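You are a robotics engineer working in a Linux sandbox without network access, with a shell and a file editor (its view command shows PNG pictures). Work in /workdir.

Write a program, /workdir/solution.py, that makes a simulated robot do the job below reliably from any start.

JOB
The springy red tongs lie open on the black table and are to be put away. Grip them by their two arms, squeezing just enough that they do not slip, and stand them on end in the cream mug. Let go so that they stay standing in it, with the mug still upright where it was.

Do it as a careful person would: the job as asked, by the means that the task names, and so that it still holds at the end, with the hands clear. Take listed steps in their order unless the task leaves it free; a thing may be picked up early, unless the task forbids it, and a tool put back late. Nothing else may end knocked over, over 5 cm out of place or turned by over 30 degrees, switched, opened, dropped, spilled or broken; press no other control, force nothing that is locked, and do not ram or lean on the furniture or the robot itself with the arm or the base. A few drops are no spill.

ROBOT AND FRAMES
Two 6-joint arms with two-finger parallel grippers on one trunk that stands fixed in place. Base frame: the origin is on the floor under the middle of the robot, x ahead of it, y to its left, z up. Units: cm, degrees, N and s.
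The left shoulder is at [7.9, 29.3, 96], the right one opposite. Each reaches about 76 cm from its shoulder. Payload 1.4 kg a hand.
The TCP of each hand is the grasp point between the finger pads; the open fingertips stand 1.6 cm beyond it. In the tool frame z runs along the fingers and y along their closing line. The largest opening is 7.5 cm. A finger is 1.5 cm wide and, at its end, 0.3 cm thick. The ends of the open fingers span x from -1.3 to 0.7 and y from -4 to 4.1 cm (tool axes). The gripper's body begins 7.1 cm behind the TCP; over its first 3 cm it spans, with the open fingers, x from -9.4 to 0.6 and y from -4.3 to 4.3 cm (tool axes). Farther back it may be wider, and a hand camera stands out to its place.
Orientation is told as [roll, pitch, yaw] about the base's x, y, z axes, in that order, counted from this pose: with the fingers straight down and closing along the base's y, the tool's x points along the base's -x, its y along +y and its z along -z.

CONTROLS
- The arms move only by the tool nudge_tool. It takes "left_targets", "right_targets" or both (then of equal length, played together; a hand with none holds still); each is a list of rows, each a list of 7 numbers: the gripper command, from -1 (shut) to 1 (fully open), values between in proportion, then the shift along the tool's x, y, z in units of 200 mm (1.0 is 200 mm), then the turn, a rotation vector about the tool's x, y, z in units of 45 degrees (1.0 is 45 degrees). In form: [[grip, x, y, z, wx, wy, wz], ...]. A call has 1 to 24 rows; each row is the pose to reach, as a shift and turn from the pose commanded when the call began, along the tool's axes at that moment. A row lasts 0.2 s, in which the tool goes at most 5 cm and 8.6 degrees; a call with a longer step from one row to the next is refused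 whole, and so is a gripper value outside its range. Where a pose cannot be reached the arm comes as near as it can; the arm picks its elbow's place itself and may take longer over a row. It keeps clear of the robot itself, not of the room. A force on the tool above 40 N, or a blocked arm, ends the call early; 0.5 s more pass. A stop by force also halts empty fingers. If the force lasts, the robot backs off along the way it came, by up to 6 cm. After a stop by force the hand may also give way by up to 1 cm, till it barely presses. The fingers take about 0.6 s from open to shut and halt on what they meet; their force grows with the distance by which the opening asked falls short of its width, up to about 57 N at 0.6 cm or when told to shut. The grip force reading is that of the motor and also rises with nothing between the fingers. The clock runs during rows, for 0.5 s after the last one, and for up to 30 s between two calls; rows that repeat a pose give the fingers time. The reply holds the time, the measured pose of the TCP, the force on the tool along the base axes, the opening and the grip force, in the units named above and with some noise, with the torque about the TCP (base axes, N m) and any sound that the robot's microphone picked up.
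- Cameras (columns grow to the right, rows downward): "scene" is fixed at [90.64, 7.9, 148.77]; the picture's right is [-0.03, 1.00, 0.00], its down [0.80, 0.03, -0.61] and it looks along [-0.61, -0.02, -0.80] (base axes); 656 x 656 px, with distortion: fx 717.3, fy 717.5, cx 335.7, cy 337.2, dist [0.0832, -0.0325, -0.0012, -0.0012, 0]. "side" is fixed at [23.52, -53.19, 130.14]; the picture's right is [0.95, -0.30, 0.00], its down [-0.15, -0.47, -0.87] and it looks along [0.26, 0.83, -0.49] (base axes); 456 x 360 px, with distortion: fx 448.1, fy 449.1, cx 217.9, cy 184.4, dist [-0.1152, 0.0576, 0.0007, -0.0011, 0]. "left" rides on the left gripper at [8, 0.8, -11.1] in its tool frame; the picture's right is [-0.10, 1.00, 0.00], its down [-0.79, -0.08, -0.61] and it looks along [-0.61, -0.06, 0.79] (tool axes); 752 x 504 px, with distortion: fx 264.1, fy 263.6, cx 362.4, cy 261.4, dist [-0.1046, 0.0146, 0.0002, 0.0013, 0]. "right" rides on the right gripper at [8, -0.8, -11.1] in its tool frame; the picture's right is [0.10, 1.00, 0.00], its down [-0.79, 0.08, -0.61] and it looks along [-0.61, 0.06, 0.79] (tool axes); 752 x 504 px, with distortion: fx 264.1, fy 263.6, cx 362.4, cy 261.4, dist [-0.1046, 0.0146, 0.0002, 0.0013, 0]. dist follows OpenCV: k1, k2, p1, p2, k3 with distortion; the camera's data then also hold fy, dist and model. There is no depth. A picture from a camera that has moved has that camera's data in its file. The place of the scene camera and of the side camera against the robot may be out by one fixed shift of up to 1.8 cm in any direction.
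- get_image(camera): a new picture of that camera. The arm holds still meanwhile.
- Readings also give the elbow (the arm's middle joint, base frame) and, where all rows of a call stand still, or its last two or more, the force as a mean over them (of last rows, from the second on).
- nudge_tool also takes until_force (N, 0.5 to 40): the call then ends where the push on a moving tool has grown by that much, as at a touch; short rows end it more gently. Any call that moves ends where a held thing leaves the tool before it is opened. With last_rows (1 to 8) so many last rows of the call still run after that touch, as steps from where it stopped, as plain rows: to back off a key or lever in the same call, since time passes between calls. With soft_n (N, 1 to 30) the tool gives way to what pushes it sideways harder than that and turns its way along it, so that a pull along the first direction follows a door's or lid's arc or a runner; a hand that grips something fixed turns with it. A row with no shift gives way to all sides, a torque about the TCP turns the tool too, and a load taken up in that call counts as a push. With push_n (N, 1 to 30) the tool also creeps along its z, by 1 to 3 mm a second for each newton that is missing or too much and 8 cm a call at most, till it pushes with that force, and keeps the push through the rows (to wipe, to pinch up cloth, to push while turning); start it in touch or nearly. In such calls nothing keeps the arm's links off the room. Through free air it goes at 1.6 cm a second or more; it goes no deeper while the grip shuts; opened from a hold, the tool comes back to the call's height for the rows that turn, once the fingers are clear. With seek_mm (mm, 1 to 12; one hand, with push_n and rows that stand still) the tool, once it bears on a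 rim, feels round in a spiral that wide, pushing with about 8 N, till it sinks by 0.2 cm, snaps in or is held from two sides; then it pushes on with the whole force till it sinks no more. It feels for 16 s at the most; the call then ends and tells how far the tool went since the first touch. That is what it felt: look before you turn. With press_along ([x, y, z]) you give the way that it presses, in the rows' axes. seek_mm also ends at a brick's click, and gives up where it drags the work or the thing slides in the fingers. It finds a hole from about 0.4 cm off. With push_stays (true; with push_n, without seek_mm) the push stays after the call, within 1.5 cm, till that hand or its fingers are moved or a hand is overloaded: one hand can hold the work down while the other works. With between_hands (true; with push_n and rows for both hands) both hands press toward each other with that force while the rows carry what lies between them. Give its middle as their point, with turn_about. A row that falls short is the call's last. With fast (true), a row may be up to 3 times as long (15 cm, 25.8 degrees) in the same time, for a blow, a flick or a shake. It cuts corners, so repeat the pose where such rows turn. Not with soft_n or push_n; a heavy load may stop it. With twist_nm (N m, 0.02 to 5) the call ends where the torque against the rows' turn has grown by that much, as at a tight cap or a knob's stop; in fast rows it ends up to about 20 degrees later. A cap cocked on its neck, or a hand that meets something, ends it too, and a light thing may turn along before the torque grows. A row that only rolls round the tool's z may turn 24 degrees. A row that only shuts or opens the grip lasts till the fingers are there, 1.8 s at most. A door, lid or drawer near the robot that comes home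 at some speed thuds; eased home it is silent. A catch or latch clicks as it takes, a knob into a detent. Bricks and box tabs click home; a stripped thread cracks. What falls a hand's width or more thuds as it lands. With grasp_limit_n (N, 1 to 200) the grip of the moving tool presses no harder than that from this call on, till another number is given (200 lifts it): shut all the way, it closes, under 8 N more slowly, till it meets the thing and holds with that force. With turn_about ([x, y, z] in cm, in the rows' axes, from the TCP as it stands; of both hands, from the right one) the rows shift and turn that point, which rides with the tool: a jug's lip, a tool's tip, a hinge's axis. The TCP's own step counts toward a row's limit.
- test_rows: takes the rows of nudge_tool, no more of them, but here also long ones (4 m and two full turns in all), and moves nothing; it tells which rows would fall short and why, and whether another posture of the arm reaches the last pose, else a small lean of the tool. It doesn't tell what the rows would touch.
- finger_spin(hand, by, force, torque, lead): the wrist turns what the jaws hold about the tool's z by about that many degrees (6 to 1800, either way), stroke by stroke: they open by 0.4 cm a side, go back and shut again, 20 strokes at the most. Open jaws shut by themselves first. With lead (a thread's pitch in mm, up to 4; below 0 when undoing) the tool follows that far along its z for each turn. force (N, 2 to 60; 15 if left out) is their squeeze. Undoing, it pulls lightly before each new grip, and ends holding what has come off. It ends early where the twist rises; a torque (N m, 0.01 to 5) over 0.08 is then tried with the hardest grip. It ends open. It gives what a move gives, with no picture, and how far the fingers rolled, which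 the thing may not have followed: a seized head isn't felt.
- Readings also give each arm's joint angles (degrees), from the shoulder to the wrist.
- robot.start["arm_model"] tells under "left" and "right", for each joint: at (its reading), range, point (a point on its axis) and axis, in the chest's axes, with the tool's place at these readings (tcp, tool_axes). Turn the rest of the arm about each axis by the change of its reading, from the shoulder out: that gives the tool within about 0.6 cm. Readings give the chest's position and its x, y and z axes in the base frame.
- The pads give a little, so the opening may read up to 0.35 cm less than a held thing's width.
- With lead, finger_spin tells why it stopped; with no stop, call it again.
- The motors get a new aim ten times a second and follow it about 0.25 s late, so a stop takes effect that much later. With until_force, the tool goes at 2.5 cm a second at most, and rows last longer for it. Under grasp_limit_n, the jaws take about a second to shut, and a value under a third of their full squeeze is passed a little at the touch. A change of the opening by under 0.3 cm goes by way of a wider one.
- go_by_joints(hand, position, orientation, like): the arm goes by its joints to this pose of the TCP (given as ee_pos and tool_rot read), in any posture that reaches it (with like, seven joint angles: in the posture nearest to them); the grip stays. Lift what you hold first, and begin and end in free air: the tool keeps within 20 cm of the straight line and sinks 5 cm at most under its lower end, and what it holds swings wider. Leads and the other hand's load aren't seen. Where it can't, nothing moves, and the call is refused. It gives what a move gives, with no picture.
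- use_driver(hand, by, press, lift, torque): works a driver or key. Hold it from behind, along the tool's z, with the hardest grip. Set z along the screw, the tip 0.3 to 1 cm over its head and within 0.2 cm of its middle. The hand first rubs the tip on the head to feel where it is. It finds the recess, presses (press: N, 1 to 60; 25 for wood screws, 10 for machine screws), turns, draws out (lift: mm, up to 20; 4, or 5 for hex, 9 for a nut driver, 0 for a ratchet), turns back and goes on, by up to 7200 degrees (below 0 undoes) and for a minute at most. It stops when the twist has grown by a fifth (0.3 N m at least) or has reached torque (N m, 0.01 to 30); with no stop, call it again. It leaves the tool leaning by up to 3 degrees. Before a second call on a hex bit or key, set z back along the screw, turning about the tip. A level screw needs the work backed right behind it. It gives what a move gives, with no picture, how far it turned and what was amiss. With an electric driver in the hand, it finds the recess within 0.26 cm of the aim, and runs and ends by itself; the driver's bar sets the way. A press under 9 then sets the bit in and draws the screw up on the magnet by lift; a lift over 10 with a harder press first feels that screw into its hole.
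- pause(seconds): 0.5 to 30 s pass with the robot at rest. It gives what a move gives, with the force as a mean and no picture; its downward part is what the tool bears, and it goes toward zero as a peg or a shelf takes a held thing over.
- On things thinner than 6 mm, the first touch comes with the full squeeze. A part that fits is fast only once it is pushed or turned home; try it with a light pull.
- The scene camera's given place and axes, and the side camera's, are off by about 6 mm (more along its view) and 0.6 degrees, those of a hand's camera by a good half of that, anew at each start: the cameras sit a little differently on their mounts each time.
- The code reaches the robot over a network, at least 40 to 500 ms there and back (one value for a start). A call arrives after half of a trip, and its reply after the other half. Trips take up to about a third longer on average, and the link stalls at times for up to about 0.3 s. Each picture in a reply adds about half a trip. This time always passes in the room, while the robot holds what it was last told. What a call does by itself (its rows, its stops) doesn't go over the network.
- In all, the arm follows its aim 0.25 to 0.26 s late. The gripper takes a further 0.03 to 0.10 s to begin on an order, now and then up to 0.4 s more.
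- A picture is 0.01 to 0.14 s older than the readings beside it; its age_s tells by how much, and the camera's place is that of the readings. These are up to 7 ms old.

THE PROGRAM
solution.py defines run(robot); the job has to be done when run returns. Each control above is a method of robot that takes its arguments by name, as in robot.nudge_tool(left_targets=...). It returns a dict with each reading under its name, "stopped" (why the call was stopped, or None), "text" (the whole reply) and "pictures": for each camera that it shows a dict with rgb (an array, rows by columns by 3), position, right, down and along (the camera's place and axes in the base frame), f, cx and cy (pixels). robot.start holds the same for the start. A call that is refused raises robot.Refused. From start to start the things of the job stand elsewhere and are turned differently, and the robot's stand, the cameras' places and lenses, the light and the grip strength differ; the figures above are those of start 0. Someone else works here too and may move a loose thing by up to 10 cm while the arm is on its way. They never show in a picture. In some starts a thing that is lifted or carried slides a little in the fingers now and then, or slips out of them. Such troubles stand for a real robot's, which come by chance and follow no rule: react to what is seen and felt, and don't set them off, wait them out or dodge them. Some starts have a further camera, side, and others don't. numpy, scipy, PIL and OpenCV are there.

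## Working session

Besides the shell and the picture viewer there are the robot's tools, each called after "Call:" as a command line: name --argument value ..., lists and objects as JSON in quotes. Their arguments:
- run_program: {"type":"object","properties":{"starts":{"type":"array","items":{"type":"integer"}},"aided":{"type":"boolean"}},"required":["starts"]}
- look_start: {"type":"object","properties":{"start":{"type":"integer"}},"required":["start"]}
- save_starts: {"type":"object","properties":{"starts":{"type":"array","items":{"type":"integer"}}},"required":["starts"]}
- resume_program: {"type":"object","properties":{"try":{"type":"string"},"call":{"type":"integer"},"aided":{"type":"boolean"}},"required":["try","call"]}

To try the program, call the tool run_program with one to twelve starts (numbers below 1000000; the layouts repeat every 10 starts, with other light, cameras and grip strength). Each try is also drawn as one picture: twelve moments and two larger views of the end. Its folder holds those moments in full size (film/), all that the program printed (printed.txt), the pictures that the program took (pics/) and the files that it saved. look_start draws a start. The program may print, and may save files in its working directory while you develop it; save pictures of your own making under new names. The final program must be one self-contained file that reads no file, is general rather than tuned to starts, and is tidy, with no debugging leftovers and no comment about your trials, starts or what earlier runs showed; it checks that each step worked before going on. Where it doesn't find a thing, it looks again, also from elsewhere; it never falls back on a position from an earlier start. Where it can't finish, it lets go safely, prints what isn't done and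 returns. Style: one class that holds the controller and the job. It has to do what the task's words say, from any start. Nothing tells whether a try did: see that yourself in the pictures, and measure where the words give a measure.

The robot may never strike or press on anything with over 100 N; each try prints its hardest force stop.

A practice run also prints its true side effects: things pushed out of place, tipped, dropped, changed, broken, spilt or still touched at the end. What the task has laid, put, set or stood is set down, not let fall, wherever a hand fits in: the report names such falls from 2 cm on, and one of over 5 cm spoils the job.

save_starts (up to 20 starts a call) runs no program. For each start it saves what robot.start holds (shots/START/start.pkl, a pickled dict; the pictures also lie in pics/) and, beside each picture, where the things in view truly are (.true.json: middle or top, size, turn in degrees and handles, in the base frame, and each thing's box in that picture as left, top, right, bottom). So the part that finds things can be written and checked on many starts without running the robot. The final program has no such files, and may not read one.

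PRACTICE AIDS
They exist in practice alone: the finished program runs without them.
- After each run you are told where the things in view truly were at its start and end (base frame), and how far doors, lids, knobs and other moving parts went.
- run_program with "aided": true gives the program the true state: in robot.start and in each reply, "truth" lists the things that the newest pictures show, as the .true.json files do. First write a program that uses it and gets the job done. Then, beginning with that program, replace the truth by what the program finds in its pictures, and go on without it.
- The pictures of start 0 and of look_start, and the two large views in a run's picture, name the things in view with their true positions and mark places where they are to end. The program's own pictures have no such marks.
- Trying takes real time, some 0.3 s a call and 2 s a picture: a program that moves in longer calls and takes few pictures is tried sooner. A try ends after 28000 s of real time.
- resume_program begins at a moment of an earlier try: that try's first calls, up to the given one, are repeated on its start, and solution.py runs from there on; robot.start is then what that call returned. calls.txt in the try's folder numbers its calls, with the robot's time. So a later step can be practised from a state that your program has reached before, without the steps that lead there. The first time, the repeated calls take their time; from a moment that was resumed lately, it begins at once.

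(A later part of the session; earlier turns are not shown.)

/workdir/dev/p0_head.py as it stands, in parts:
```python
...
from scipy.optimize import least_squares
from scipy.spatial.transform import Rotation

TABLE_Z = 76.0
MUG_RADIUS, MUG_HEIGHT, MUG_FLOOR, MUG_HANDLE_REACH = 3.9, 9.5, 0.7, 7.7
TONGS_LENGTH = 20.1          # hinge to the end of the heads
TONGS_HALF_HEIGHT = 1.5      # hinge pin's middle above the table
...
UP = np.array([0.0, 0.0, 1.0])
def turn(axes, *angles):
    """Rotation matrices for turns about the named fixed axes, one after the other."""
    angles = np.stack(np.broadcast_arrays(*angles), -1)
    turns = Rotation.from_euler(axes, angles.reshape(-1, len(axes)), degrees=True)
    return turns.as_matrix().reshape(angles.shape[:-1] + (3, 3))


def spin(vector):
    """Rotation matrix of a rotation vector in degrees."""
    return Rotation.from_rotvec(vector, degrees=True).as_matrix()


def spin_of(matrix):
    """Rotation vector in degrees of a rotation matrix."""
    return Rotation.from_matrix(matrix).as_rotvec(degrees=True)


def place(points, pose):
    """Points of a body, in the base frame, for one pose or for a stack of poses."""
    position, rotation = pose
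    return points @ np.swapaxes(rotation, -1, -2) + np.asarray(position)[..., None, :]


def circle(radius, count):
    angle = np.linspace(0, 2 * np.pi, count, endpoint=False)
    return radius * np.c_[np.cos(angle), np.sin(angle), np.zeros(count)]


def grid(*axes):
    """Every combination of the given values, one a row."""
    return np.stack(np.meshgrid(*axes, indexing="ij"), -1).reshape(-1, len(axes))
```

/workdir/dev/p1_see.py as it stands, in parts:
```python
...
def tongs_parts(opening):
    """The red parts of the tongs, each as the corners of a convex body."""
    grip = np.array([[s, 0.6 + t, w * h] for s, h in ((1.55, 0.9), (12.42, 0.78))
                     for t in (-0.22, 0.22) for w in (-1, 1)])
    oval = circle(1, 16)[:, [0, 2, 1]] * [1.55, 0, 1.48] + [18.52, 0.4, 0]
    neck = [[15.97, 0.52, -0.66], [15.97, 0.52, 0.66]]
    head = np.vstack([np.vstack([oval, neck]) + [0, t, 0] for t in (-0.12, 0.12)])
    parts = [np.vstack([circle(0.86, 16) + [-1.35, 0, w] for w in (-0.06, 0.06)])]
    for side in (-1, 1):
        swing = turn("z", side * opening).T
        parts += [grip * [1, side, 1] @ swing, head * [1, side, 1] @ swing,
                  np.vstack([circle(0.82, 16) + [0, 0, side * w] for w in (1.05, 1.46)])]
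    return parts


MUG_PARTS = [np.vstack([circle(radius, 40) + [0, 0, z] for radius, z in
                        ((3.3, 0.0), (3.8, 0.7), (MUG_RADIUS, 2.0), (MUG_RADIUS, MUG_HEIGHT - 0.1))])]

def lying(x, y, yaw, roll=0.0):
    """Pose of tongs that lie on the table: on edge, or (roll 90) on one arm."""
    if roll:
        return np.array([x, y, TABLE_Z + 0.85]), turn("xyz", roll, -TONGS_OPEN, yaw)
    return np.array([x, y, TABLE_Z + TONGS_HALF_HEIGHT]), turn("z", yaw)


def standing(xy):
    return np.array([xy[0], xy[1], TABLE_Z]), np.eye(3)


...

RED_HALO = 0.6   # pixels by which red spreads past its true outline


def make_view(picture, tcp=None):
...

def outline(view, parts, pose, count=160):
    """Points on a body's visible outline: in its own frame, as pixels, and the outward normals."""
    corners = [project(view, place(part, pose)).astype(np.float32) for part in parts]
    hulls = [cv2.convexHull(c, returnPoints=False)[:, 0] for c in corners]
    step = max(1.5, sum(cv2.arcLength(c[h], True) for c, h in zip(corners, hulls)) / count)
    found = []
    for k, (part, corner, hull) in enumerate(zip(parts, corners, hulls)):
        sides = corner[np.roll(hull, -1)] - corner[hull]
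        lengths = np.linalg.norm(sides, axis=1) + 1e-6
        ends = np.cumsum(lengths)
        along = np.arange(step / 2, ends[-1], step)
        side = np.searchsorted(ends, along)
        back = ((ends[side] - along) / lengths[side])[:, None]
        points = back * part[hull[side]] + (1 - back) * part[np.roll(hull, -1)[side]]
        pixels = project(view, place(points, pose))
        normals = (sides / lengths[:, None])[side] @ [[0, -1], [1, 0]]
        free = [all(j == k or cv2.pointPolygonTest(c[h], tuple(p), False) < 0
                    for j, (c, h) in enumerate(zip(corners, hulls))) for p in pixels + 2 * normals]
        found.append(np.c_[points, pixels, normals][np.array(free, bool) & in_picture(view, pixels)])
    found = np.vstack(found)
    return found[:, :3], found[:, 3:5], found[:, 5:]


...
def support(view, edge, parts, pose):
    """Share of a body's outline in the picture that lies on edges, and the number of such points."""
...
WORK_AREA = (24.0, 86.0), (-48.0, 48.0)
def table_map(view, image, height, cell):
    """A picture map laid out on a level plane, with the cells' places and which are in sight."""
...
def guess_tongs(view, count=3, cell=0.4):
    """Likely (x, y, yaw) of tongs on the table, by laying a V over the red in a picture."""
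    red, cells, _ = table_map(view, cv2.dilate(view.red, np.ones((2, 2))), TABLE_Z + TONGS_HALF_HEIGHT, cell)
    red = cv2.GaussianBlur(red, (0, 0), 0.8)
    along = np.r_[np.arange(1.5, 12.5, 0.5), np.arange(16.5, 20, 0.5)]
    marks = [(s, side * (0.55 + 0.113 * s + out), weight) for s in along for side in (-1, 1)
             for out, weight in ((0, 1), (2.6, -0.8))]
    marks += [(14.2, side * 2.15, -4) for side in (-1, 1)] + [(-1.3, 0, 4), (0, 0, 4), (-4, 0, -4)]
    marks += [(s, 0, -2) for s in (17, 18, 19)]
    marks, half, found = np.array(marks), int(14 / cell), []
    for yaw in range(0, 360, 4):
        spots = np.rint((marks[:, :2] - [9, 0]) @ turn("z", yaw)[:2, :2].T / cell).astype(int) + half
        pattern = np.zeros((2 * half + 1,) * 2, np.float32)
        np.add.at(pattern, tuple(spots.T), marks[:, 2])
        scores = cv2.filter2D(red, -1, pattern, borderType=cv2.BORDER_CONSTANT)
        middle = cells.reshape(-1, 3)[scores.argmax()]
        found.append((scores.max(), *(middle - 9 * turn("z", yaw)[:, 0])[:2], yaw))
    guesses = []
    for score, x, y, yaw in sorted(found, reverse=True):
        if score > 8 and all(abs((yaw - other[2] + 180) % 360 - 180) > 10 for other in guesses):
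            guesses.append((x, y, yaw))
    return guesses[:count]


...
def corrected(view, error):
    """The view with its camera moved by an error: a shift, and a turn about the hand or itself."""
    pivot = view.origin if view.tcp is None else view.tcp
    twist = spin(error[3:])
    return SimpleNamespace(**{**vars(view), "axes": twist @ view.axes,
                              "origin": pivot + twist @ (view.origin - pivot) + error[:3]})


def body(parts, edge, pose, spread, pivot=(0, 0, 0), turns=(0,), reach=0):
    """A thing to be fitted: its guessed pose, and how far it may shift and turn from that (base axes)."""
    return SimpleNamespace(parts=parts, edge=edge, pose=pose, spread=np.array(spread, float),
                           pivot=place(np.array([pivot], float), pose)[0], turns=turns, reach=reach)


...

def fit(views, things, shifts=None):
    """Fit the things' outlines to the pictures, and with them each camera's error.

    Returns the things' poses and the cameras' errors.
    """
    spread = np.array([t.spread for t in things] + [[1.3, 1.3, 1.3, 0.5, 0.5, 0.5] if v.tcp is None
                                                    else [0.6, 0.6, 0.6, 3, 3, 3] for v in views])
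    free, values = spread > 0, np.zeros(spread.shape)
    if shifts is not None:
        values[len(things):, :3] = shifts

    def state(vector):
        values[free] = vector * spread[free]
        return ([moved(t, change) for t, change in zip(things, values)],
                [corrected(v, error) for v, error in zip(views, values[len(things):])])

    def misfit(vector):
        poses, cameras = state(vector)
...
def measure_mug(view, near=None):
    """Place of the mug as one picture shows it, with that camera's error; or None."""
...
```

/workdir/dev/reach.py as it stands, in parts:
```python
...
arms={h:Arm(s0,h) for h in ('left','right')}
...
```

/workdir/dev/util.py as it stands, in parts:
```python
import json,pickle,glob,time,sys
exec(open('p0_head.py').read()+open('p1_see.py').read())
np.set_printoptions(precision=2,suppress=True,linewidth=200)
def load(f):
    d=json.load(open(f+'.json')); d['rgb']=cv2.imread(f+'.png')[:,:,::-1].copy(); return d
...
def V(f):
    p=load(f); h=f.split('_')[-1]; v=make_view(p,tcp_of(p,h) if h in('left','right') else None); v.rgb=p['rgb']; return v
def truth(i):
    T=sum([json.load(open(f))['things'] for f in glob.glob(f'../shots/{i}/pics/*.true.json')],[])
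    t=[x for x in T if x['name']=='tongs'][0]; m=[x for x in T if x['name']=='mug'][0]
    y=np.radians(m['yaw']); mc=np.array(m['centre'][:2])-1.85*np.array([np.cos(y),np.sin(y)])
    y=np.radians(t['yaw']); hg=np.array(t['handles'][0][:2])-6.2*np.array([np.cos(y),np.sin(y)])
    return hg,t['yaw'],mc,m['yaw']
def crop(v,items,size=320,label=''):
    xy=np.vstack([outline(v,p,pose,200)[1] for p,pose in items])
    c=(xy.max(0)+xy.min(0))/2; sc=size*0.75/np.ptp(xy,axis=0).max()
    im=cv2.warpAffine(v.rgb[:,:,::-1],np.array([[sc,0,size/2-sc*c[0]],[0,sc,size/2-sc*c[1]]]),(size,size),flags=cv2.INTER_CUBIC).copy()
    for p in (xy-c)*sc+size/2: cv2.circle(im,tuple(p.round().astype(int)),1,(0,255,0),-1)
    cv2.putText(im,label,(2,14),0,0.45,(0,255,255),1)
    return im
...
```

```bash
cd /workdir/dev; python3 - <<'E'
s=open('p0_head.py').read()
s=s.replace("TONGS_LENGTH = 20.1 ","TONGS_LENGTH = 19.7 ").replace("3.9, 9.5, 0.7, 7.7","3.95, 9.5, 0.7, 7.7")
s=s.replace('''def circle(''','''def chain(outer, inner):
    """The pose that lies at `inner` in the frame of `outer`; either may be a stack."""
    return outer[0] + (outer[1] @ np.asarray(inner[0])[..., None])[..., 0], outer[1] @ inner[1]


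def inverse(pose):
    return -pose[0] @ pose[1], pose[1].T


def shifted(pose, by):
    return pose[0] + by, pose[1]


def backed(pose, distance):
    """A tool's pose, drawn back along its fingers."""
    return shifted(pose, -distance * pose[1][..., 2])


def circle(''')
open('p0_head.py','w').write(s)
s=open('p1_see.py').read()
s=s.replace("[[s, 0.6 + t, w * h] for s, h in ((1.55, 0.9), (12.42, 0.78))","[[s, 0.58 + t, w * h] for s, h in ((1.57, 0.84), (12.1, 0.76))")
s=s.replace("[1.55, 0, 1.48] + [18.52, 0.4, 0]","[1.65, 0, 1.42] + [TONGS_LENGTH - 1.65, 0.37, 0]").replace("[[15.97, 0.52, -0.66], [15.97, 0.52, 0.66]]","[[15.67, 0.51, -0.55], [15.67, 0.51, 0.55]]")
s=s.replace("circle(0.86, 16) + [-1.35,","circle(0.84, 16) + [-1.32,").replace("circle(0.82, 16) + [0, 0, side * w] for w in (1.05, 1.46)","circle(0.8, 16) + [0, 0, side * w] for w in (1.02, 1.44)")
s=s.replace("((3.3, 0.0), (3.8, 0.7), (MUG_RADIUS, 2.0), (MUG_RADIUS, MUG_HEIGHT - 0.1))","((3.45, 0.0), (3.85, 0.7), (3.92, 2.0), (MUG_RADIUS, MUG_HEIGHT))")
s=s.replace("np.r_[np.arange(1.5, 12.5, 0.5), np.arange(16.5, 20, 0.5)]","np.r_[np.arange(1.5, 12.1, 0.5), np.arange(16, 19.6, 0.5)]").replace("(14.2, side * 2.15, -4)","(13.9, side * 2.1, -4)")
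s=s.replace("def fit(views, things, shifts=None):","def fit(views, things, errors=None):").replace("""    if shifts is not None:
        values[len(things):, :3] = shifts""","""    if errors is not None:
        values[len(things):] = errors""").replace("[1.3, 1.3, 1.3, 0.5, 0.5, 0.5]","[1, 1, 1, 0.4, 0.4, 0.4]")
s+='''
def measure_over_mug(views, guess, opening, near):
    """Tongs over or in the mug, and the mug, fitted together in every picture that shows the mug.

    The cameras' errors then cancel in the one's place against the other's. None if they aren't seen.
    """
    sightings = [(view, mug) for view in views if (mug := measure_mug(view, near))]
    if not sightings:
        return None
    xy = max(sightings, key=lambda s: s[1].score)[1].xy
    sightings = [(view, mug) for view, mug in sightings if np.linalg.norm(mug.xy - xy) < 5]
    views = [view for view, _ in sightings]
    errors = [mug.error + np.r_[xy - mug.xy, 0, 0, 0, 0] for _, mug in sightings]
    parts, best = tongs_parts(opening), None
    for swing in (0, 14, -14, 28, -28, 42):
        twist = turn("y", swing)
        start = chain(guess, ([GRIP_AT, 0, 0] - GRIP_AT * twist[:, 0], twist))
        things = [body(parts, red_edge, start, [1, 1, 1, 8, 8, 4], (GRIP_AT, 0, 0), (-8, -4, 0, 4, 8), 26),
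                  body(MUG_PARTS, mug_edge, standing(xy), [5, 5, 0, 0, 0, 0])]
        (tongs, mug), fitted = fit(views, things, errors)
        cameras = [corrected(view, error) for view, error in zip(views, fitted)]
        shares = np.array([support(camera, red_edge, parts, tongs)[1] / OUTLINE_POINTS for camera in cameras])
        if best is None or shares.sum() > best.shares.sum():
            best = SimpleNamespace(tongs=tongs, mug=mug[0][:2], shares=shares, cameras=cameras)
        if (shares > 0.45).sum() >= min(2, len(views)):
            break
    return best if best.shares.max() > 0.3 else None


def table_survey(views):
    """Where the table begins (x), and the places on it that coloured things take up."""
    edge, taken = WORK_AREA[0][0], [np.zeros((0, 2))]
    for view in views:
        floor, cells, _ = table_map(view, view.floor, TABLE_Z, 0.5)
        floor = cv2.morphologyEx((floor > 0.9).astype(np.uint8), cv2.MORPH_OPEN, np.ones((5, 15), np.uint8))
        count, labels, stats, _ = cv2.connectedComponentsWithStats(floor)
        for k in range(1, count):
            if stats[k, cv2.CC_STAT_AREA] > 400:
                edge = max(edge, cells[labels == k][:, 0].max())
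        foreign = (view.vivid > 0.35) & (cv2.dilate(np.maximum(view.red, view.floor), np.ones((9, 9))) < 0.3)
        vivid = (table_map(view, foreign.astype(np.float32), TABLE_Z, 0.5)[0] > 0.9).astype(np.uint8)
        taken.append(cells[cv2.erode(vivid, np.ones((4, 4), np.uint8)) > 0][::4, :2])
    return edge, np.vstack(taken)

'''
s=s.replace("def outline(view, parts, pose, count=160):","def outline(view, parts, pose):").replace("for c, h in zip(corners, hulls)) / count)","for c, h in zip(corners, hulls)) / OUTLINE_POINTS)").replace("step = max(1.5, sum(","step = max(0.5, sum(")
s=s.replace("RED_HALO = 0.6   # pixels by which red spreads past its true outline\n","RED_HALO = 0.6         # pixels by which red spreads past its true outline\nOUTLINE_POINTS = 160   # points spread over a body's outline\n")
open('p1_see.py','w').write(s)
s=open('p0_head.py').read()
s=s.replace("UP = np","GRIP_AT = 8.2                # from the hinge: close to the balance point, and above the mug's rim\nSQUEEZE = 9.0                # a little more than shuts the spring\nUP = np")
open('p0_head.py','w').write(s)
s=open('util.py').read().replace("outline(v,p,pose,200)","outline(v,p,pose)").replace("6.2*np","7.1*np").replace("open('p1_see.py').read())","open('p1_see.py').read()+open('p2_plan.py').read())")
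open('util.py','w').write(s)
E
cat > p2_plan.py <<'E'

# ---------------------------------------------------------------- the arms

JOINTS = [0, 1, 3, 4, 5, 6]   # the third of the seven readings is a fixed joint
FINGERS_DOWN = np.diag([-1.0, 1.0, -1.0])

# Balls (x, y, z, radius) in the tool frame that cover the open fingers, the gripper and its camera.
HAND_BALLS = np.array(
    [[x, side * y, z, r] for side in (-1, 1) for x, y, z, r in
     ((-0.7, 3.4, -1.2, 1.2), (-1.5, 3.8, -3.8, 2.0), (-1.8, 4.4, -7.0, 2.4), (-6.8, 3.6, -8.0, 2.6))]
    + [[-4.4, 0, -9.5, 4.2], [-4.4, 0, -13.5, 3.8], [-4.4, 0, -17, 4.0], [3.5, 0, -12, 1.5], [8.5, 0, -11.9, 2.2]])
TONGS_BALLS = np.array([[s, 0, 0, 1.5] for s in (-1, 3, 12, 15, TONGS_LENGTH - 1.4)])


def make_arm(start, hand):
    """An arm's joint axes and link lengths from the robot's own model of it."""
    model = start["arm_model"][hand]
    chest = np.array(start["chest position"], float), np.array(start["chest axes"], float).T
    axes = np.array(model["axis"])[JOINTS] @ chest[1].T
    low, high = np.array(model["range"])[JOINTS].T
    arm = SimpleNamespace(
        side=1 if hand == "left" else -1, at=np.array(model["at"])[JOINTS], low=low, high=high,
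        axes=axes / np.linalg.norm(axes, axis=1, keepdims=True),
        points=place(np.array(model["point"])[JOINTS], chest),
        tool=chain(chest, (model["tcp"], Rotation.from_matrix(np.array(model["tool_axes"]).T).as_matrix())))
    (tcp, _), (base, shoulder, elbow, wrist, swivel, _) = forward(arm, np.array([0, 0, 90, 0, 90, 0.0]))
    forearm = wrist - elbow
    arm.base, arm.shoulder = base, np.array([shoulder[0] - base[0], shoulder[2]])
    arm.upper, arm.fore = elbow[2] - shoulder[2], np.hypot(forearm[0], forearm[2])
    arm.crook = np.arctan2(forearm[2], forearm[0])
    arm.wrist, arm.grasp = swivel[0] - wrist[0], np.array([wrist[2] - tcp[2], 0, tcp[0] - swivel[0]])
    return arm


def forward(arm, angles):
    """The tool's pose and a point on each joint's axis, for one set of joint angles or a stack."""
    pose, points = (np.zeros(angles.shape[:-1] + (3,)), np.eye(3)), []
    for k, (axis, point) in enumerate(zip(arm.axes, arm.points)):
        points.append(chain(pose, (point, np.eye(3)))[0])
        twist = spin((angles[..., k, None] - arm.at[k]) * axis)
        pose = chain(pose, (point - twist @ point, twist))
    return chain(pose, arm.tool), np.stack(points, -2)


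def backward(arm, pose):
    """Joint angles for a tool pose or a stack, and their slack: degrees to spare, below 0 if out of reach."""
    position, rotation = pose
    fingers, closing = rotation[..., 2], rotation[..., 1]
    centre = position - rotation @ arm.grasp - arm.base * [1, 1, 0]
    azimuth = np.arctan2(centre[..., 1], centre[..., 0])
    outward = np.stack([np.cos(azimuth), np.sin(azimuth), 0 * azimuth], -1)
    across = np.cross(UP, outward)
    pitch = np.arctan2((fingers * outward).sum(-1), fingers[..., 2])
    out = (centre * outward).sum(-1) - arm.wrist * np.sin(pitch) - arm.shoulder[0]
    high = centre[..., 2] - arm.wrist * np.cos(pitch) - arm.shoulder[1]
    span = np.hypot(out, high)
    bend = np.arccos(np.clip((span ** 2 - arm.upper ** 2 - arm.fore ** 2) / (2 * arm.upper * arm.fore), -1, 1))
    lift = np.arctan2(out, high) - np.arctan2(arm.fore * np.sin(bend), arm.upper + arm.fore * np.cos(bend))
    sideways = (fingers * across).sum(-1)
    level = across - sideways[..., None] * fingers
    roll = np.arctan2((np.cross(level, closing) * fingers).sum(-1), (level * closing).sum(-1))
    angles = np.degrees(np.stack([
        -arm.side * azimuth, lift, bend + arm.crook, (pitch - lift - bend - arm.crook + np.pi) % (2 * np.pi) - np.pi,
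        np.pi / 2 + arm.side * np.arcsin(np.clip(sideways, -1, 1)), -arm.side * roll], -1))
    slack = np.minimum(angles - arm.low, arm.high - angles) - [0, 0, 0, 0, 15, 0]
    return angles, np.minimum(slack.min(-1), 6 * (arm.upper + arm.fore - span))


def arm_balls(arm, angles, load=None):
    """Centres and radii of balls that cover an arm, and tongs that lie at `load` in its tool frame."""
    tool, points = forward(arm, angles)
    shoulder, elbow, wrist, swivel, flange = (points[..., k, :] for k in range(1, 6))
    links = [a + share * (b - a) for a, b in ((shoulder, elbow), (elbow, wrist)) for share in (0.25, 0.5, 0.75, 1)]
    motor = swivel + 0.5 * (swivel - (flange - 3.5 * tool[1][..., 2]))
    hand = HAND_BALLS if load is None else np.vstack(
        [HAND_BALLS, np.c_[place(TONGS_BALLS[:, :3], load), TONGS_BALLS[:, 3]]])
    return (np.concatenate([np.stack(links + [motor], -2), place(hand[:, :3], tool)], -2),
            np.r_[[4.8] * len(links), 3.6, hand[:, 3]])


def room_gap(balls, mug):
    """Least gap between balls and the table, the robot's stand and the mug."""
    centres, radii = balls
    gaps = np.minimum(centres[..., 2] - TABLE_Z, np.hypot(np.maximum(centres[..., 0] - 14, 0),
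                                                          np.maximum(centres[..., 2] - 90, 0)))
    if mug is not None:
        for out, radius, top in ((0, MUG_RADIUS, MUG_HEIGHT), (MUG_HANDLE_REACH - 1.5, 1.5, MUG_HEIGHT - 0.8)):
            middle = mug.xy + out * turn("z", mug.handle)[:2, 0]
            beside = np.linalg.norm(centres[..., :2] - middle, axis=-1) - radius
            gaps = np.minimum(gaps, np.hypot(np.maximum(beside, 0), np.maximum(centres[..., 2] - TABLE_Z - top, 0)))
    return (gaps - radii).min(-1)


def ball_gap(balls, others):
    """Least gap between balls (or each set in a stack of them) and one set of other balls."""
    apart = np.linalg.norm(balls[0][..., None, :] - others[0], axis=-1)
    return (apart - balls[1][:, None] - others[1]).min((-1, -2))


# ---------------------------------------------------------------- planning

HOVER = 9.0          # the hand looks at the tongs from this far back
RIM_GAP = 2.5        # heads over the rim before they go in
RETREAT = 8.0        # the open hand draws back this far from the standing tongs
READY_OPENING = 5.4  # of the fingers, as they go down round the two arms


def strain(arm, pose, mug, least_slack=6.0, least_gap=0.4):
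    """Cost of each pose in a stack: low with joint travel and room to spare, infinite if it won't do."""
    angles, slack = backward(arm, pose)
    cost, fits = np.full(slack.shape, np.inf), slack > least_slack
    if fits.any():
        gap = room_gap(arm_balls(arm, angles[fits]), mug)
        cost[fits] = np.where(gap > least_gap, 3 * np.exp(-slack[fits] / 9) + 3 * np.exp(-np.maximum(gap, 0)), np.inf)
    return cost


def grip_pose(facing, pitch, bank):
    """The tool's pose in the tongs' frame for a grip across the two arms.

    facing is 1 with the hand's camera towards the heads, -1 with it towards the hinge.
    pitch points the fingers towards the heads; bank leans the hand to one side.
    """
    rotation = turn("zyx", 90 + 90 * np.asarray(facing), -np.asarray(pitch), bank) @ FINGERS_DOWN
    corners = grid([-1.0, 0.4], [-READY_OPENING / 2, READY_OPENING / 2], [1.6])
    lowest = place(corners, (np.zeros(3), rotation))[..., 2].min(-1)
    back = (0.35 - TONGS_HALF_HEIGHT - lowest) / -rotation[..., 2, 2]
    return [GRIP_AT, 0, 0] + 0.3 * rotation[..., 0] - back[..., None] * rotation[..., 2], rotation


def upright(xy, heading, lean, height):
    """Pose of tongs, heads down on the mug's axis and so high over the table."""
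    rotation = turn("yz", 90 + np.asarray(lean), heading)
    return np.r_[xy, TABLE_Z + height] - (TONGS_LENGTH - 3) * rotation[..., 0] + 3 * UP, rotation


def withdrawn(pose):
    """A tool's pose after it has left the standing tongs: level backwards and a little up."""
    level = pose[1][..., 2] * [1, 1, 0]
    return shifted(pose, -RETREAT * level / np.linalg.norm(level, axis=-1, keepdims=True) + 1.5 * UP)


def plan_stand(arm, grip, mug, least_slack=6.0, heading=None):
    """The best way to stand tongs, held at `grip`, in the mug: cost, heading and lean."""
    options = grid(np.arange(0, 360, 6.0), [-8, -4, 0, 4, 8])
    low = chain(upright(mug.xy, *options.T, MUG_FLOOR), grip)
    cost = (strain(arm, low, mug, least_slack) + 0.012 * options[:, 1] ** 2
            + 0.5 * strain(arm, shifted(low, (MUG_HEIGHT + RIM_GAP) * UP), mug, least_slack)
            + 0.3 * strain(arm, withdrawn(low), mug, 2.0))
    radial = mug.xy - arm.base[:2]
    cost += 1.2 * (1 - low[1][:, :2, 2] @ radial / np.linalg.norm(radial) / np.linalg.norm(low[1][:, :2, 2], axis=1))
    if heading is not None:
        cost += np.abs((options[:, 0] - heading + 180) % 360 - 180) / 15
    best = cost.argmin()
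    return SimpleNamespace(cost=cost[best], heading=options[best, 0], lean=options[best, 1])


def grip_cost(arm, tongs, options, mug, least_slack=6.0):
    """Cost of each grip (facing, pitch, bank) on lying tongs, or of one grip on a stack of them."""
    facing, pitch, bank = np.moveaxis(np.asarray(options, float), -1, 0)
    tool = chain(tongs, grip_pose(facing, pitch, bank))
    return (strain(arm, tool, mug, least_slack, 0.0) + 0.3 * strain(arm, backed(tool, HOVER), mug, 2.0)
            + (bank / 13) ** 2 + (pitch / 30) ** 2)


def plan_rest(arms, hand, grip, mug, table, near):
    """Where this hand had best lay the tongs down so that either can then take them to the mug."""
    spots = grid(np.arange(table.edge + 6, table.edge + 25, 3), np.arange(-28, 29, 4), np.arange(0, 360, 15.0))
    rotation = turn("z", spots[:, 2])
    rest = np.c_[spots[:, :2], np.full(len(spots), TABLE_Z + TONGS_HALF_HEIGHT)] - GRIP_AT * rotation[..., 0], rotation
    print_ = place(grid(np.arange(-2, 22, 3.0), [-3, 3], [0]), rest)[..., :2]
    free = (print_[..., 0].min(1) > table.edge + 3) & (np.linalg.norm(print_ - mug.xy, axis=-1).min(1) > 9)
    if len(table.taken):
        free &= cKDTree(table.taken).query(print_)[0].min(1) > 5
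    spots, rest = spots[free], (rest[0][free], rest[1][free])
    if not len(spots):
        return SimpleNamespace(cost=np.inf)
    tool = chain(rest, grip)
    cost = (strain(arms[hand], tool, mug, 6.0, 0.0) + 0.3 * strain(arms[hand], backed(tool, HOVER), mug, 2.0)
            + np.linalg.norm(spots[:, :2] - near[:2], axis=1) / 30)
    onward = np.full(len(spots), np.inf)
    for (name, arm), pitch in product(arms.items(), (5, 10, 15, 20)):
        stand = plan_stand(arm, grip_pose(1, pitch, 0), mug).cost
        for bank in (-10, 0, 10) if np.isfinite(stand) else ():
            onward = np.minimum(onward, stand + grip_cost(arm, rest, (1, pitch, bank), mug, 12.0) + 0.2 * (name != hand))
    best = (cost + onward).argmin()
    return SimpleNamespace(cost=cost[best] + onward[best], pose=(rest[0][best], rest[1][best]))


def plan_pick(arms, tongs, mug, table, least_slack=6.0, hands=("left", "right")):
    """The best hand and grip: straight to the mug if that is comfortable, else by way of a rest."""
    options = grid([1, -1], np.arange(-35, 36, 5), np.arange(-20, 21, 5))
    costs = {hand: grip_cost(arms[hand], tongs, options, mug, least_slack) for hand in hands}
    plans = [SimpleNamespace(cost=np.inf)]
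    for hand, pitch in product(hands, range(0, 31, 5)):
        cost = np.where((options[:, 0] == 1) & (options[:, 1] == pitch), costs[hand], np.inf)
        if np.isfinite(cost.min()):
            stand = plan_stand(arms[hand], grip_pose(1, pitch, 0), mug)
            plans.append(SimpleNamespace(cost=cost.min() + stand.cost, hand=hand, grip=options[cost.argmin()], direct=True))
    if min(plan.cost for plan in plans) > 7:
        for hand, facing in product(hands, (1, -1)):
            cost = np.where(options[:, 0] == facing, costs[hand], np.inf)
            if np.isfinite(cost.min()):
                grip = options[cost.argmin()]
                rest = plan_rest(arms, hand, grip_pose(facing, grip[1], 0), mug, table, tongs[0])
                plans.append(SimpleNamespace(cost=cost.min() + rest.cost + 1.5, hand=hand, grip=grip, direct=False))
    best = min(plans, key=lambda plan: plan.cost)
    return best if np.isfinite(best.cost) else None


def plan_watch(arm, mug, busy, scene_origin):
    """Joint angles from which a free hand's camera sees the mug past the other arm's balls; or None."""
    bearing, distance, rise = grid(np.arange(0, 360, 8.0), [26, 31, 37, 44, 52, 60], [8, 14, 20]).T
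    target = np.r_[mug.xy, TABLE_Z + MUG_HEIGHT + 2]
    ahead = turn("z", bearing)[..., 0]
    eye = target - distance[:, None] * ahead + rise[:, None] * UP
    rotation = turn("yz", np.degrees(np.arctan2(rise, distance)) + 20 - 90, bearing) @ FINGERS_DOWN
    pose = eye - rotation @ [8, 0, -11.1], rotation
    cost, angles = strain(arm, pose, mug, 5.0, 4.0), backward(arm, pose)[0]
    for k in np.flatnonzero(np.isfinite(cost)):
        sight = np.vstack([np.linspace(eye[k], target + z * UP, 20)[:-2] for z in (-5, 0, 4)])
        hidden = max(0.0, 1.5 - ball_gap((sight, np.zeros(len(sight))), busy))
        gap = ball_gap(arm_balls(arm, angles[k]), busy)
        cost[k] += hidden + 3 * np.exp(-gap / 4) if gap > 4 else np.inf
    from_scene = (target - scene_origin) / np.linalg.norm(target - scene_origin)
    sight = (target - eye) / np.linalg.norm(target - eye, axis=1, keepdims=True)
    cost += distance / 15 + 1.5 * (sight @ from_scene) ** 2 + np.abs(rise - 14) / 20
    return angles[cost.argmin()] if np.isfinite(cost.min()) else None


def plan_route(arm, start, goal, mug, other, load=None):
    """Joint angles along a clear way from start to goal, as low as will do; or None."""
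    def gaps(way):
        balls = arm_balls(arm, way, load)
        return np.minimum(room_gap(balls, mug), ball_gap(balls, other) - 1)

    share = np.linspace(0, 1, 61)[:, None]
    straight = start + share * (goal - start)
    first, last = gaps(straight[[0, -1]])
    needed = np.minimum(3, np.minimum(first + 8 * share[:, 0], last + 8 * (1 - share[:, 0])) - 0.4)
    for raised, tucked, swung in sorted(product((0, 6, 12, 20, 30, 45), (0, 25), (0, 15, 30)), key=sum):
        for arch in (np.sin(np.pi * share), np.minimum(1, 5 * np.minimum(share, 1 - share))):
            way = np.clip(straight + arch * [-swung, -raised - tucked, tucked, 0, 0, 0], arm.low, arm.high)
            if (gaps(way) >= needed).all():
                return way
    return None

E
sed -i 's/^from scipy.spatial.transform/from scipy.spatial import cKDTree\nfrom scipy.spatial.transform/' p0_head.py
cat > t2.py <<'E'
exec(open('util.py').read())
s=pickle.load(open('../shots/0/start.pkl','rb')); arms={h:make_arm(s,h) for h in('left','right')}
for h,a in arms.items():
    q=np.array([20,30,80,40,60,50.]); print(backward(a,forward(a,q)[0]),a.upper,a.fore,a.wrist,a.grasp)
print(grip_pose(1,10,0),grip_pose(-1,10,15))
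for i in map(int,sys.argv[1:]):
    hg,yaw,mc,my=truth(i); t0=time.time()
    v=V(f'../shots/{i}/pics/000_scene'); edge,taken=table_survey([v]); table=SimpleNamespace(edge=edge,taken=taken); mug=SimpleNamespace(xy=mc,handle=my)
    e2=[table_survey([V(f'../shots/{i}/pics/000_{c}')])[0] for c in('side','left','right')]
    T=lying(*hg,yaw); p=plan_pick(arms,T,mug,table); out=f'{i} edge {edge} {e2} {len(taken)} | {p.hand} {p.grip} {p.cost:.1f} {p.direct}'
    if not p.direct:
        r=plan_rest(arms,p.hand,grip_pose(*p.grip[:2],0),mug,table,T[0]); p=plan_pick(arms,r.pose,mug,table); out+=f' rest {r.pose[0][:2]} {spin_of(r.pose[1])[2]:.0f} | {p.hand} {p.grip} {p.cost:.1f} {p.direct}'
    g=grip_pose(*p.grip[:2],0); st=plan_stand(arms[p.hand],g,mug); low=chain(upright(mug.xy,st.heading,st.lean,MUG_FLOOR),g); q,sl=backward(arms[p.hand],low)
    o='left' if p.hand=='right' else 'right'; w=plan_watch(arms[o],mug,arm_balls(arms[p.hand],q),v.origin)
    print(out,f'| st {st.cost:.1f} {st.heading} {st.lean} {q.round()} gap {room_gap(arm_balls(arms[p.hand],q),mug):.1f} | w',None if w is None else forward(arms[o],w)[0][0].round(),'%.1fs'%(time.time()-t0))
E
python3 t2.py $(seq 0 19)
```

```text
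(array([20.02, 30.02, 79.97, 40.  , 60.  , 50.  ]), np.float64(43.0011261718396)) 26.40163909789429 25.21933603128422 7.395222341303466 [ 4.4   0.   16.63]
(array([19.99, 29.99, 80.  , 40.  , 60.  , 50.  ]), np.float64(42.995048517224674)) 26.395127375926208 25.22716836418542 7.391750875534207 [ 4.4   0.   16.64]
(array([ 8.39, -0.  ,  0.65]), array([[ 0.98, -0.  ,  0.17],
       [-0.  , -1.  ,  0.  ],
       [ 0.17, -0.  , -0.98]])) (array([ 7.7 , -0.29,  1.09]), array([[-0.98,  0.  ,  0.17],
       [ 0.04,  0.97,  0.25],
       [-0.17,  0.26, -0.95]]))
0 edge 35.5 [np.float64(36.0), np.float64(37.5), np.float64(35.0)] 0 | left [ 1 10  0] 1.1 True | st 0.4 156.0 0.0 [ 23.  50.  93. -44.  89.  -0.] gap 2.2 | w [ 59. -18.  96.] 0.5s
1 edge 29.5 [np.float64(30.5), np.float64(30.5), np.float64(31.0)] 7 | left [  1 -25   0] 5.2 False rest [48.6 27.1] -120 | left [ 1 10  0] 1.0 True | st 0.4 144.0 0.0 [ 33.  49.  96. -45.  87.  -0.] gap 2.2 | w [ 54. -17.  99.] 0.7s
2 edge 42.0 [np.float64(41.5), np.float64(41.0), np.float64(41.5)] 0 | right [ 1  0 20] 4.8 True | st 1.1 162.0 -4.0 [ 20.  44. 116. -65. 128.   3.] gap 2.0 | w [57.  2. 96.] 0.5s
3 edge 41.0 [24.0, np.float64(39.0), np.float64(40.0)] 0 | left [ 1 15  0] 1.5 True | st 0.3 144.0 0.0 [ 32.  55.  79. -29.  86.  -1.] gap 2.4 | w [ 55. -23.  99.] 0.5s
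4 edge 37.5 [np.float64(36.5), np.float64(37.0), np.float64(38.5)] 0 | left [  1   0 -20] 4.6 True | st 0.7 150.0 -4.0 [ 34.  59.  83. -48.  94.   0.] gap 2.0 | w [ 58. -23.  96.] 0.5s
5 edge 36.0 [np.float64(35.5), np.float64(36.0), np.float64(37.5)] 0 | left [ 1  0 15] 3.7 True | st 1.0 108.0 -4.0 [ 40.  47. 110. -62.  59.  -2.] gap 2.0 | w [ 37. -24.  99.] 0.5s
6 edge 35.5 [np.float64(35.0), np.float64(36.5), np.float64(36.0)] 0 | left [  1 -20   0] 4.6 False rest [44.5 11.8] 90 | left [ 1 10  0] 1.1 True | st 0.5 150.0 0.0 [ 30.  42. 112. -53.  90.  -0.] gap 2.2 | w [ 52. -16.  99.] 0.6s
7 edge 31.5 [np.float64(30.5), np.float64(32.5), np.float64(32.0)] 0 | left [1 5 5] 1.8 True | st 1.0 108.0 -4.0 [ 30.  31. 135. -63.  49.  -8.] gap 2.1 | w [ 34. -13.  99.] 0.5s
8 edge 36.0 [np.float64(36.0), np.float64(36.0), np.float64(36.5)] 0 | left [ 1 10  5] 1.4 True | st 0.5 138.0 0.0 [ 46.  40. 115. -55.  94.   1.] gap 2.2 | w [ 44. -23.  99.] 0.5s
9 edge 30.0 [np.float64(29.5), np.float64(31.5), np.float64(30.0)] 0 | left [  1 -15   0] 4.5 False rest [45.  15.8] 90 | left [ 1 15  0] 1.2 True | st 0.4 150.0 0.0 [ 31.  30. 128. -53.  91.   0.] gap 2.4 | w [49. -9. 99.] 0.7s
10 edge 36.5 [np.float64(36.5), np.float64(37.0), np.float64(35.5)] 0 | left [ 1 10  0] 1.1 True | st 0.4 156.0 0.0 [ 23.  50.  93. -44.  89.  -0.] gap 2.2 | w [ 59. -18.  96.] 0.5s
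11 edge 29.0 [24.0, np.float64(32.0), np.float64(31.0)] 0 | left [  1 -25   0] 5.2 False rest [47.  11.8] 90 | left [ 1 10  0] 1.1 True | st 0.4 144.0 0.0 [ 33.  49.  96. -45.  87.  -0.] gap 2.2 | w [ 54. -17.  99.] 0.7s
12 edge 41.0 [np.float64(41.0), np.float64(39.5), np.float64(40.5)] 0 | right [ 1  0 20] 4.8 True | st 1.1 162.0 -4.0 [ 20.  44. 116. -65. 128.   3.] gap 2.0 | w [57.  2. 96.] 0.5s
13 edge 41.0 [np.float64(42.0), np.float64(34.5), np.float64(40.0)] 0 | left [ 1 15  0] 1.5 True | st 0.3 144.0 0.0 [ 32.  55.  79. -29.  86.  -1.] gap 2.4 | w [ 58. -24.  96.] 0.5s
14 edge 37.5 [np.float64(36.0), np.float64(37.5), np.float64(38.5)] 0 | left [  1   0 -20] 4.6 True | st 0.7 150.0 -4.0 [ 34.  59.  83. -48.  94.   0.] gap 2.0 | w [ 58. -23.  96.] 0.5s
15 edge 36.0 [np.float64(36.0), np.float64(36.5), np.float64(36.5)] 0 | left [ 1  0 15] 3.7 True | st 1.0 108.0 -4.0 [ 40.  47. 110. -62.  59.  -2.] gap 2.0 | w [ 39. -25.  99.] 0.5s
16 edge 34.0 [np.float64(35.5), np.float64(37.0), np.float64(35.5)] 0 | left [  1 -20   0] 4.6 False rest [50.1 23.1] -120 | left [ 1 10  0] 1.1 True | st 0.5 150.0 0.0 [ 30.  42. 112. -53.  90.  -0.] gap 2.2 | w [ 55. -12.  95.] 0.7s
17 edge 32.5 [np.float64(31.5), np.float64(30.0), np.float64(31.5)] 0 | left [1 5 5] 1.8 True | st 1.0 108.0 -4.0 [ 30.  31. 135. -63.  49.  -8.] gap 2.1 | w [ 39. -15.  99.] 0.5s
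18 edge 36.5 [np.float64(36.5), np.float64(36.0), np.float64(37.0)] 0 | left [ 1 10  5] 1.4 True | st 0.5 138.0 0.0 [ 46.  40. 115. -55.  94.   1.] gap 2.2 | w [ 44. -23.  99.] 0.5s
19 edge 24.0 [np.float64(31.5), np.float64(32.0), np.float64(31.5)] 0 | left [  1 -15   0] 4.5 False rest [45.  15.8] 90 | left [ 1 15  0] 1.2 True | st 0.4 150.0 0.0 [ 31.  30. 128. -53.  91.   0.] gap 2.4 | w [49. -9. 99.] 0.8s
```

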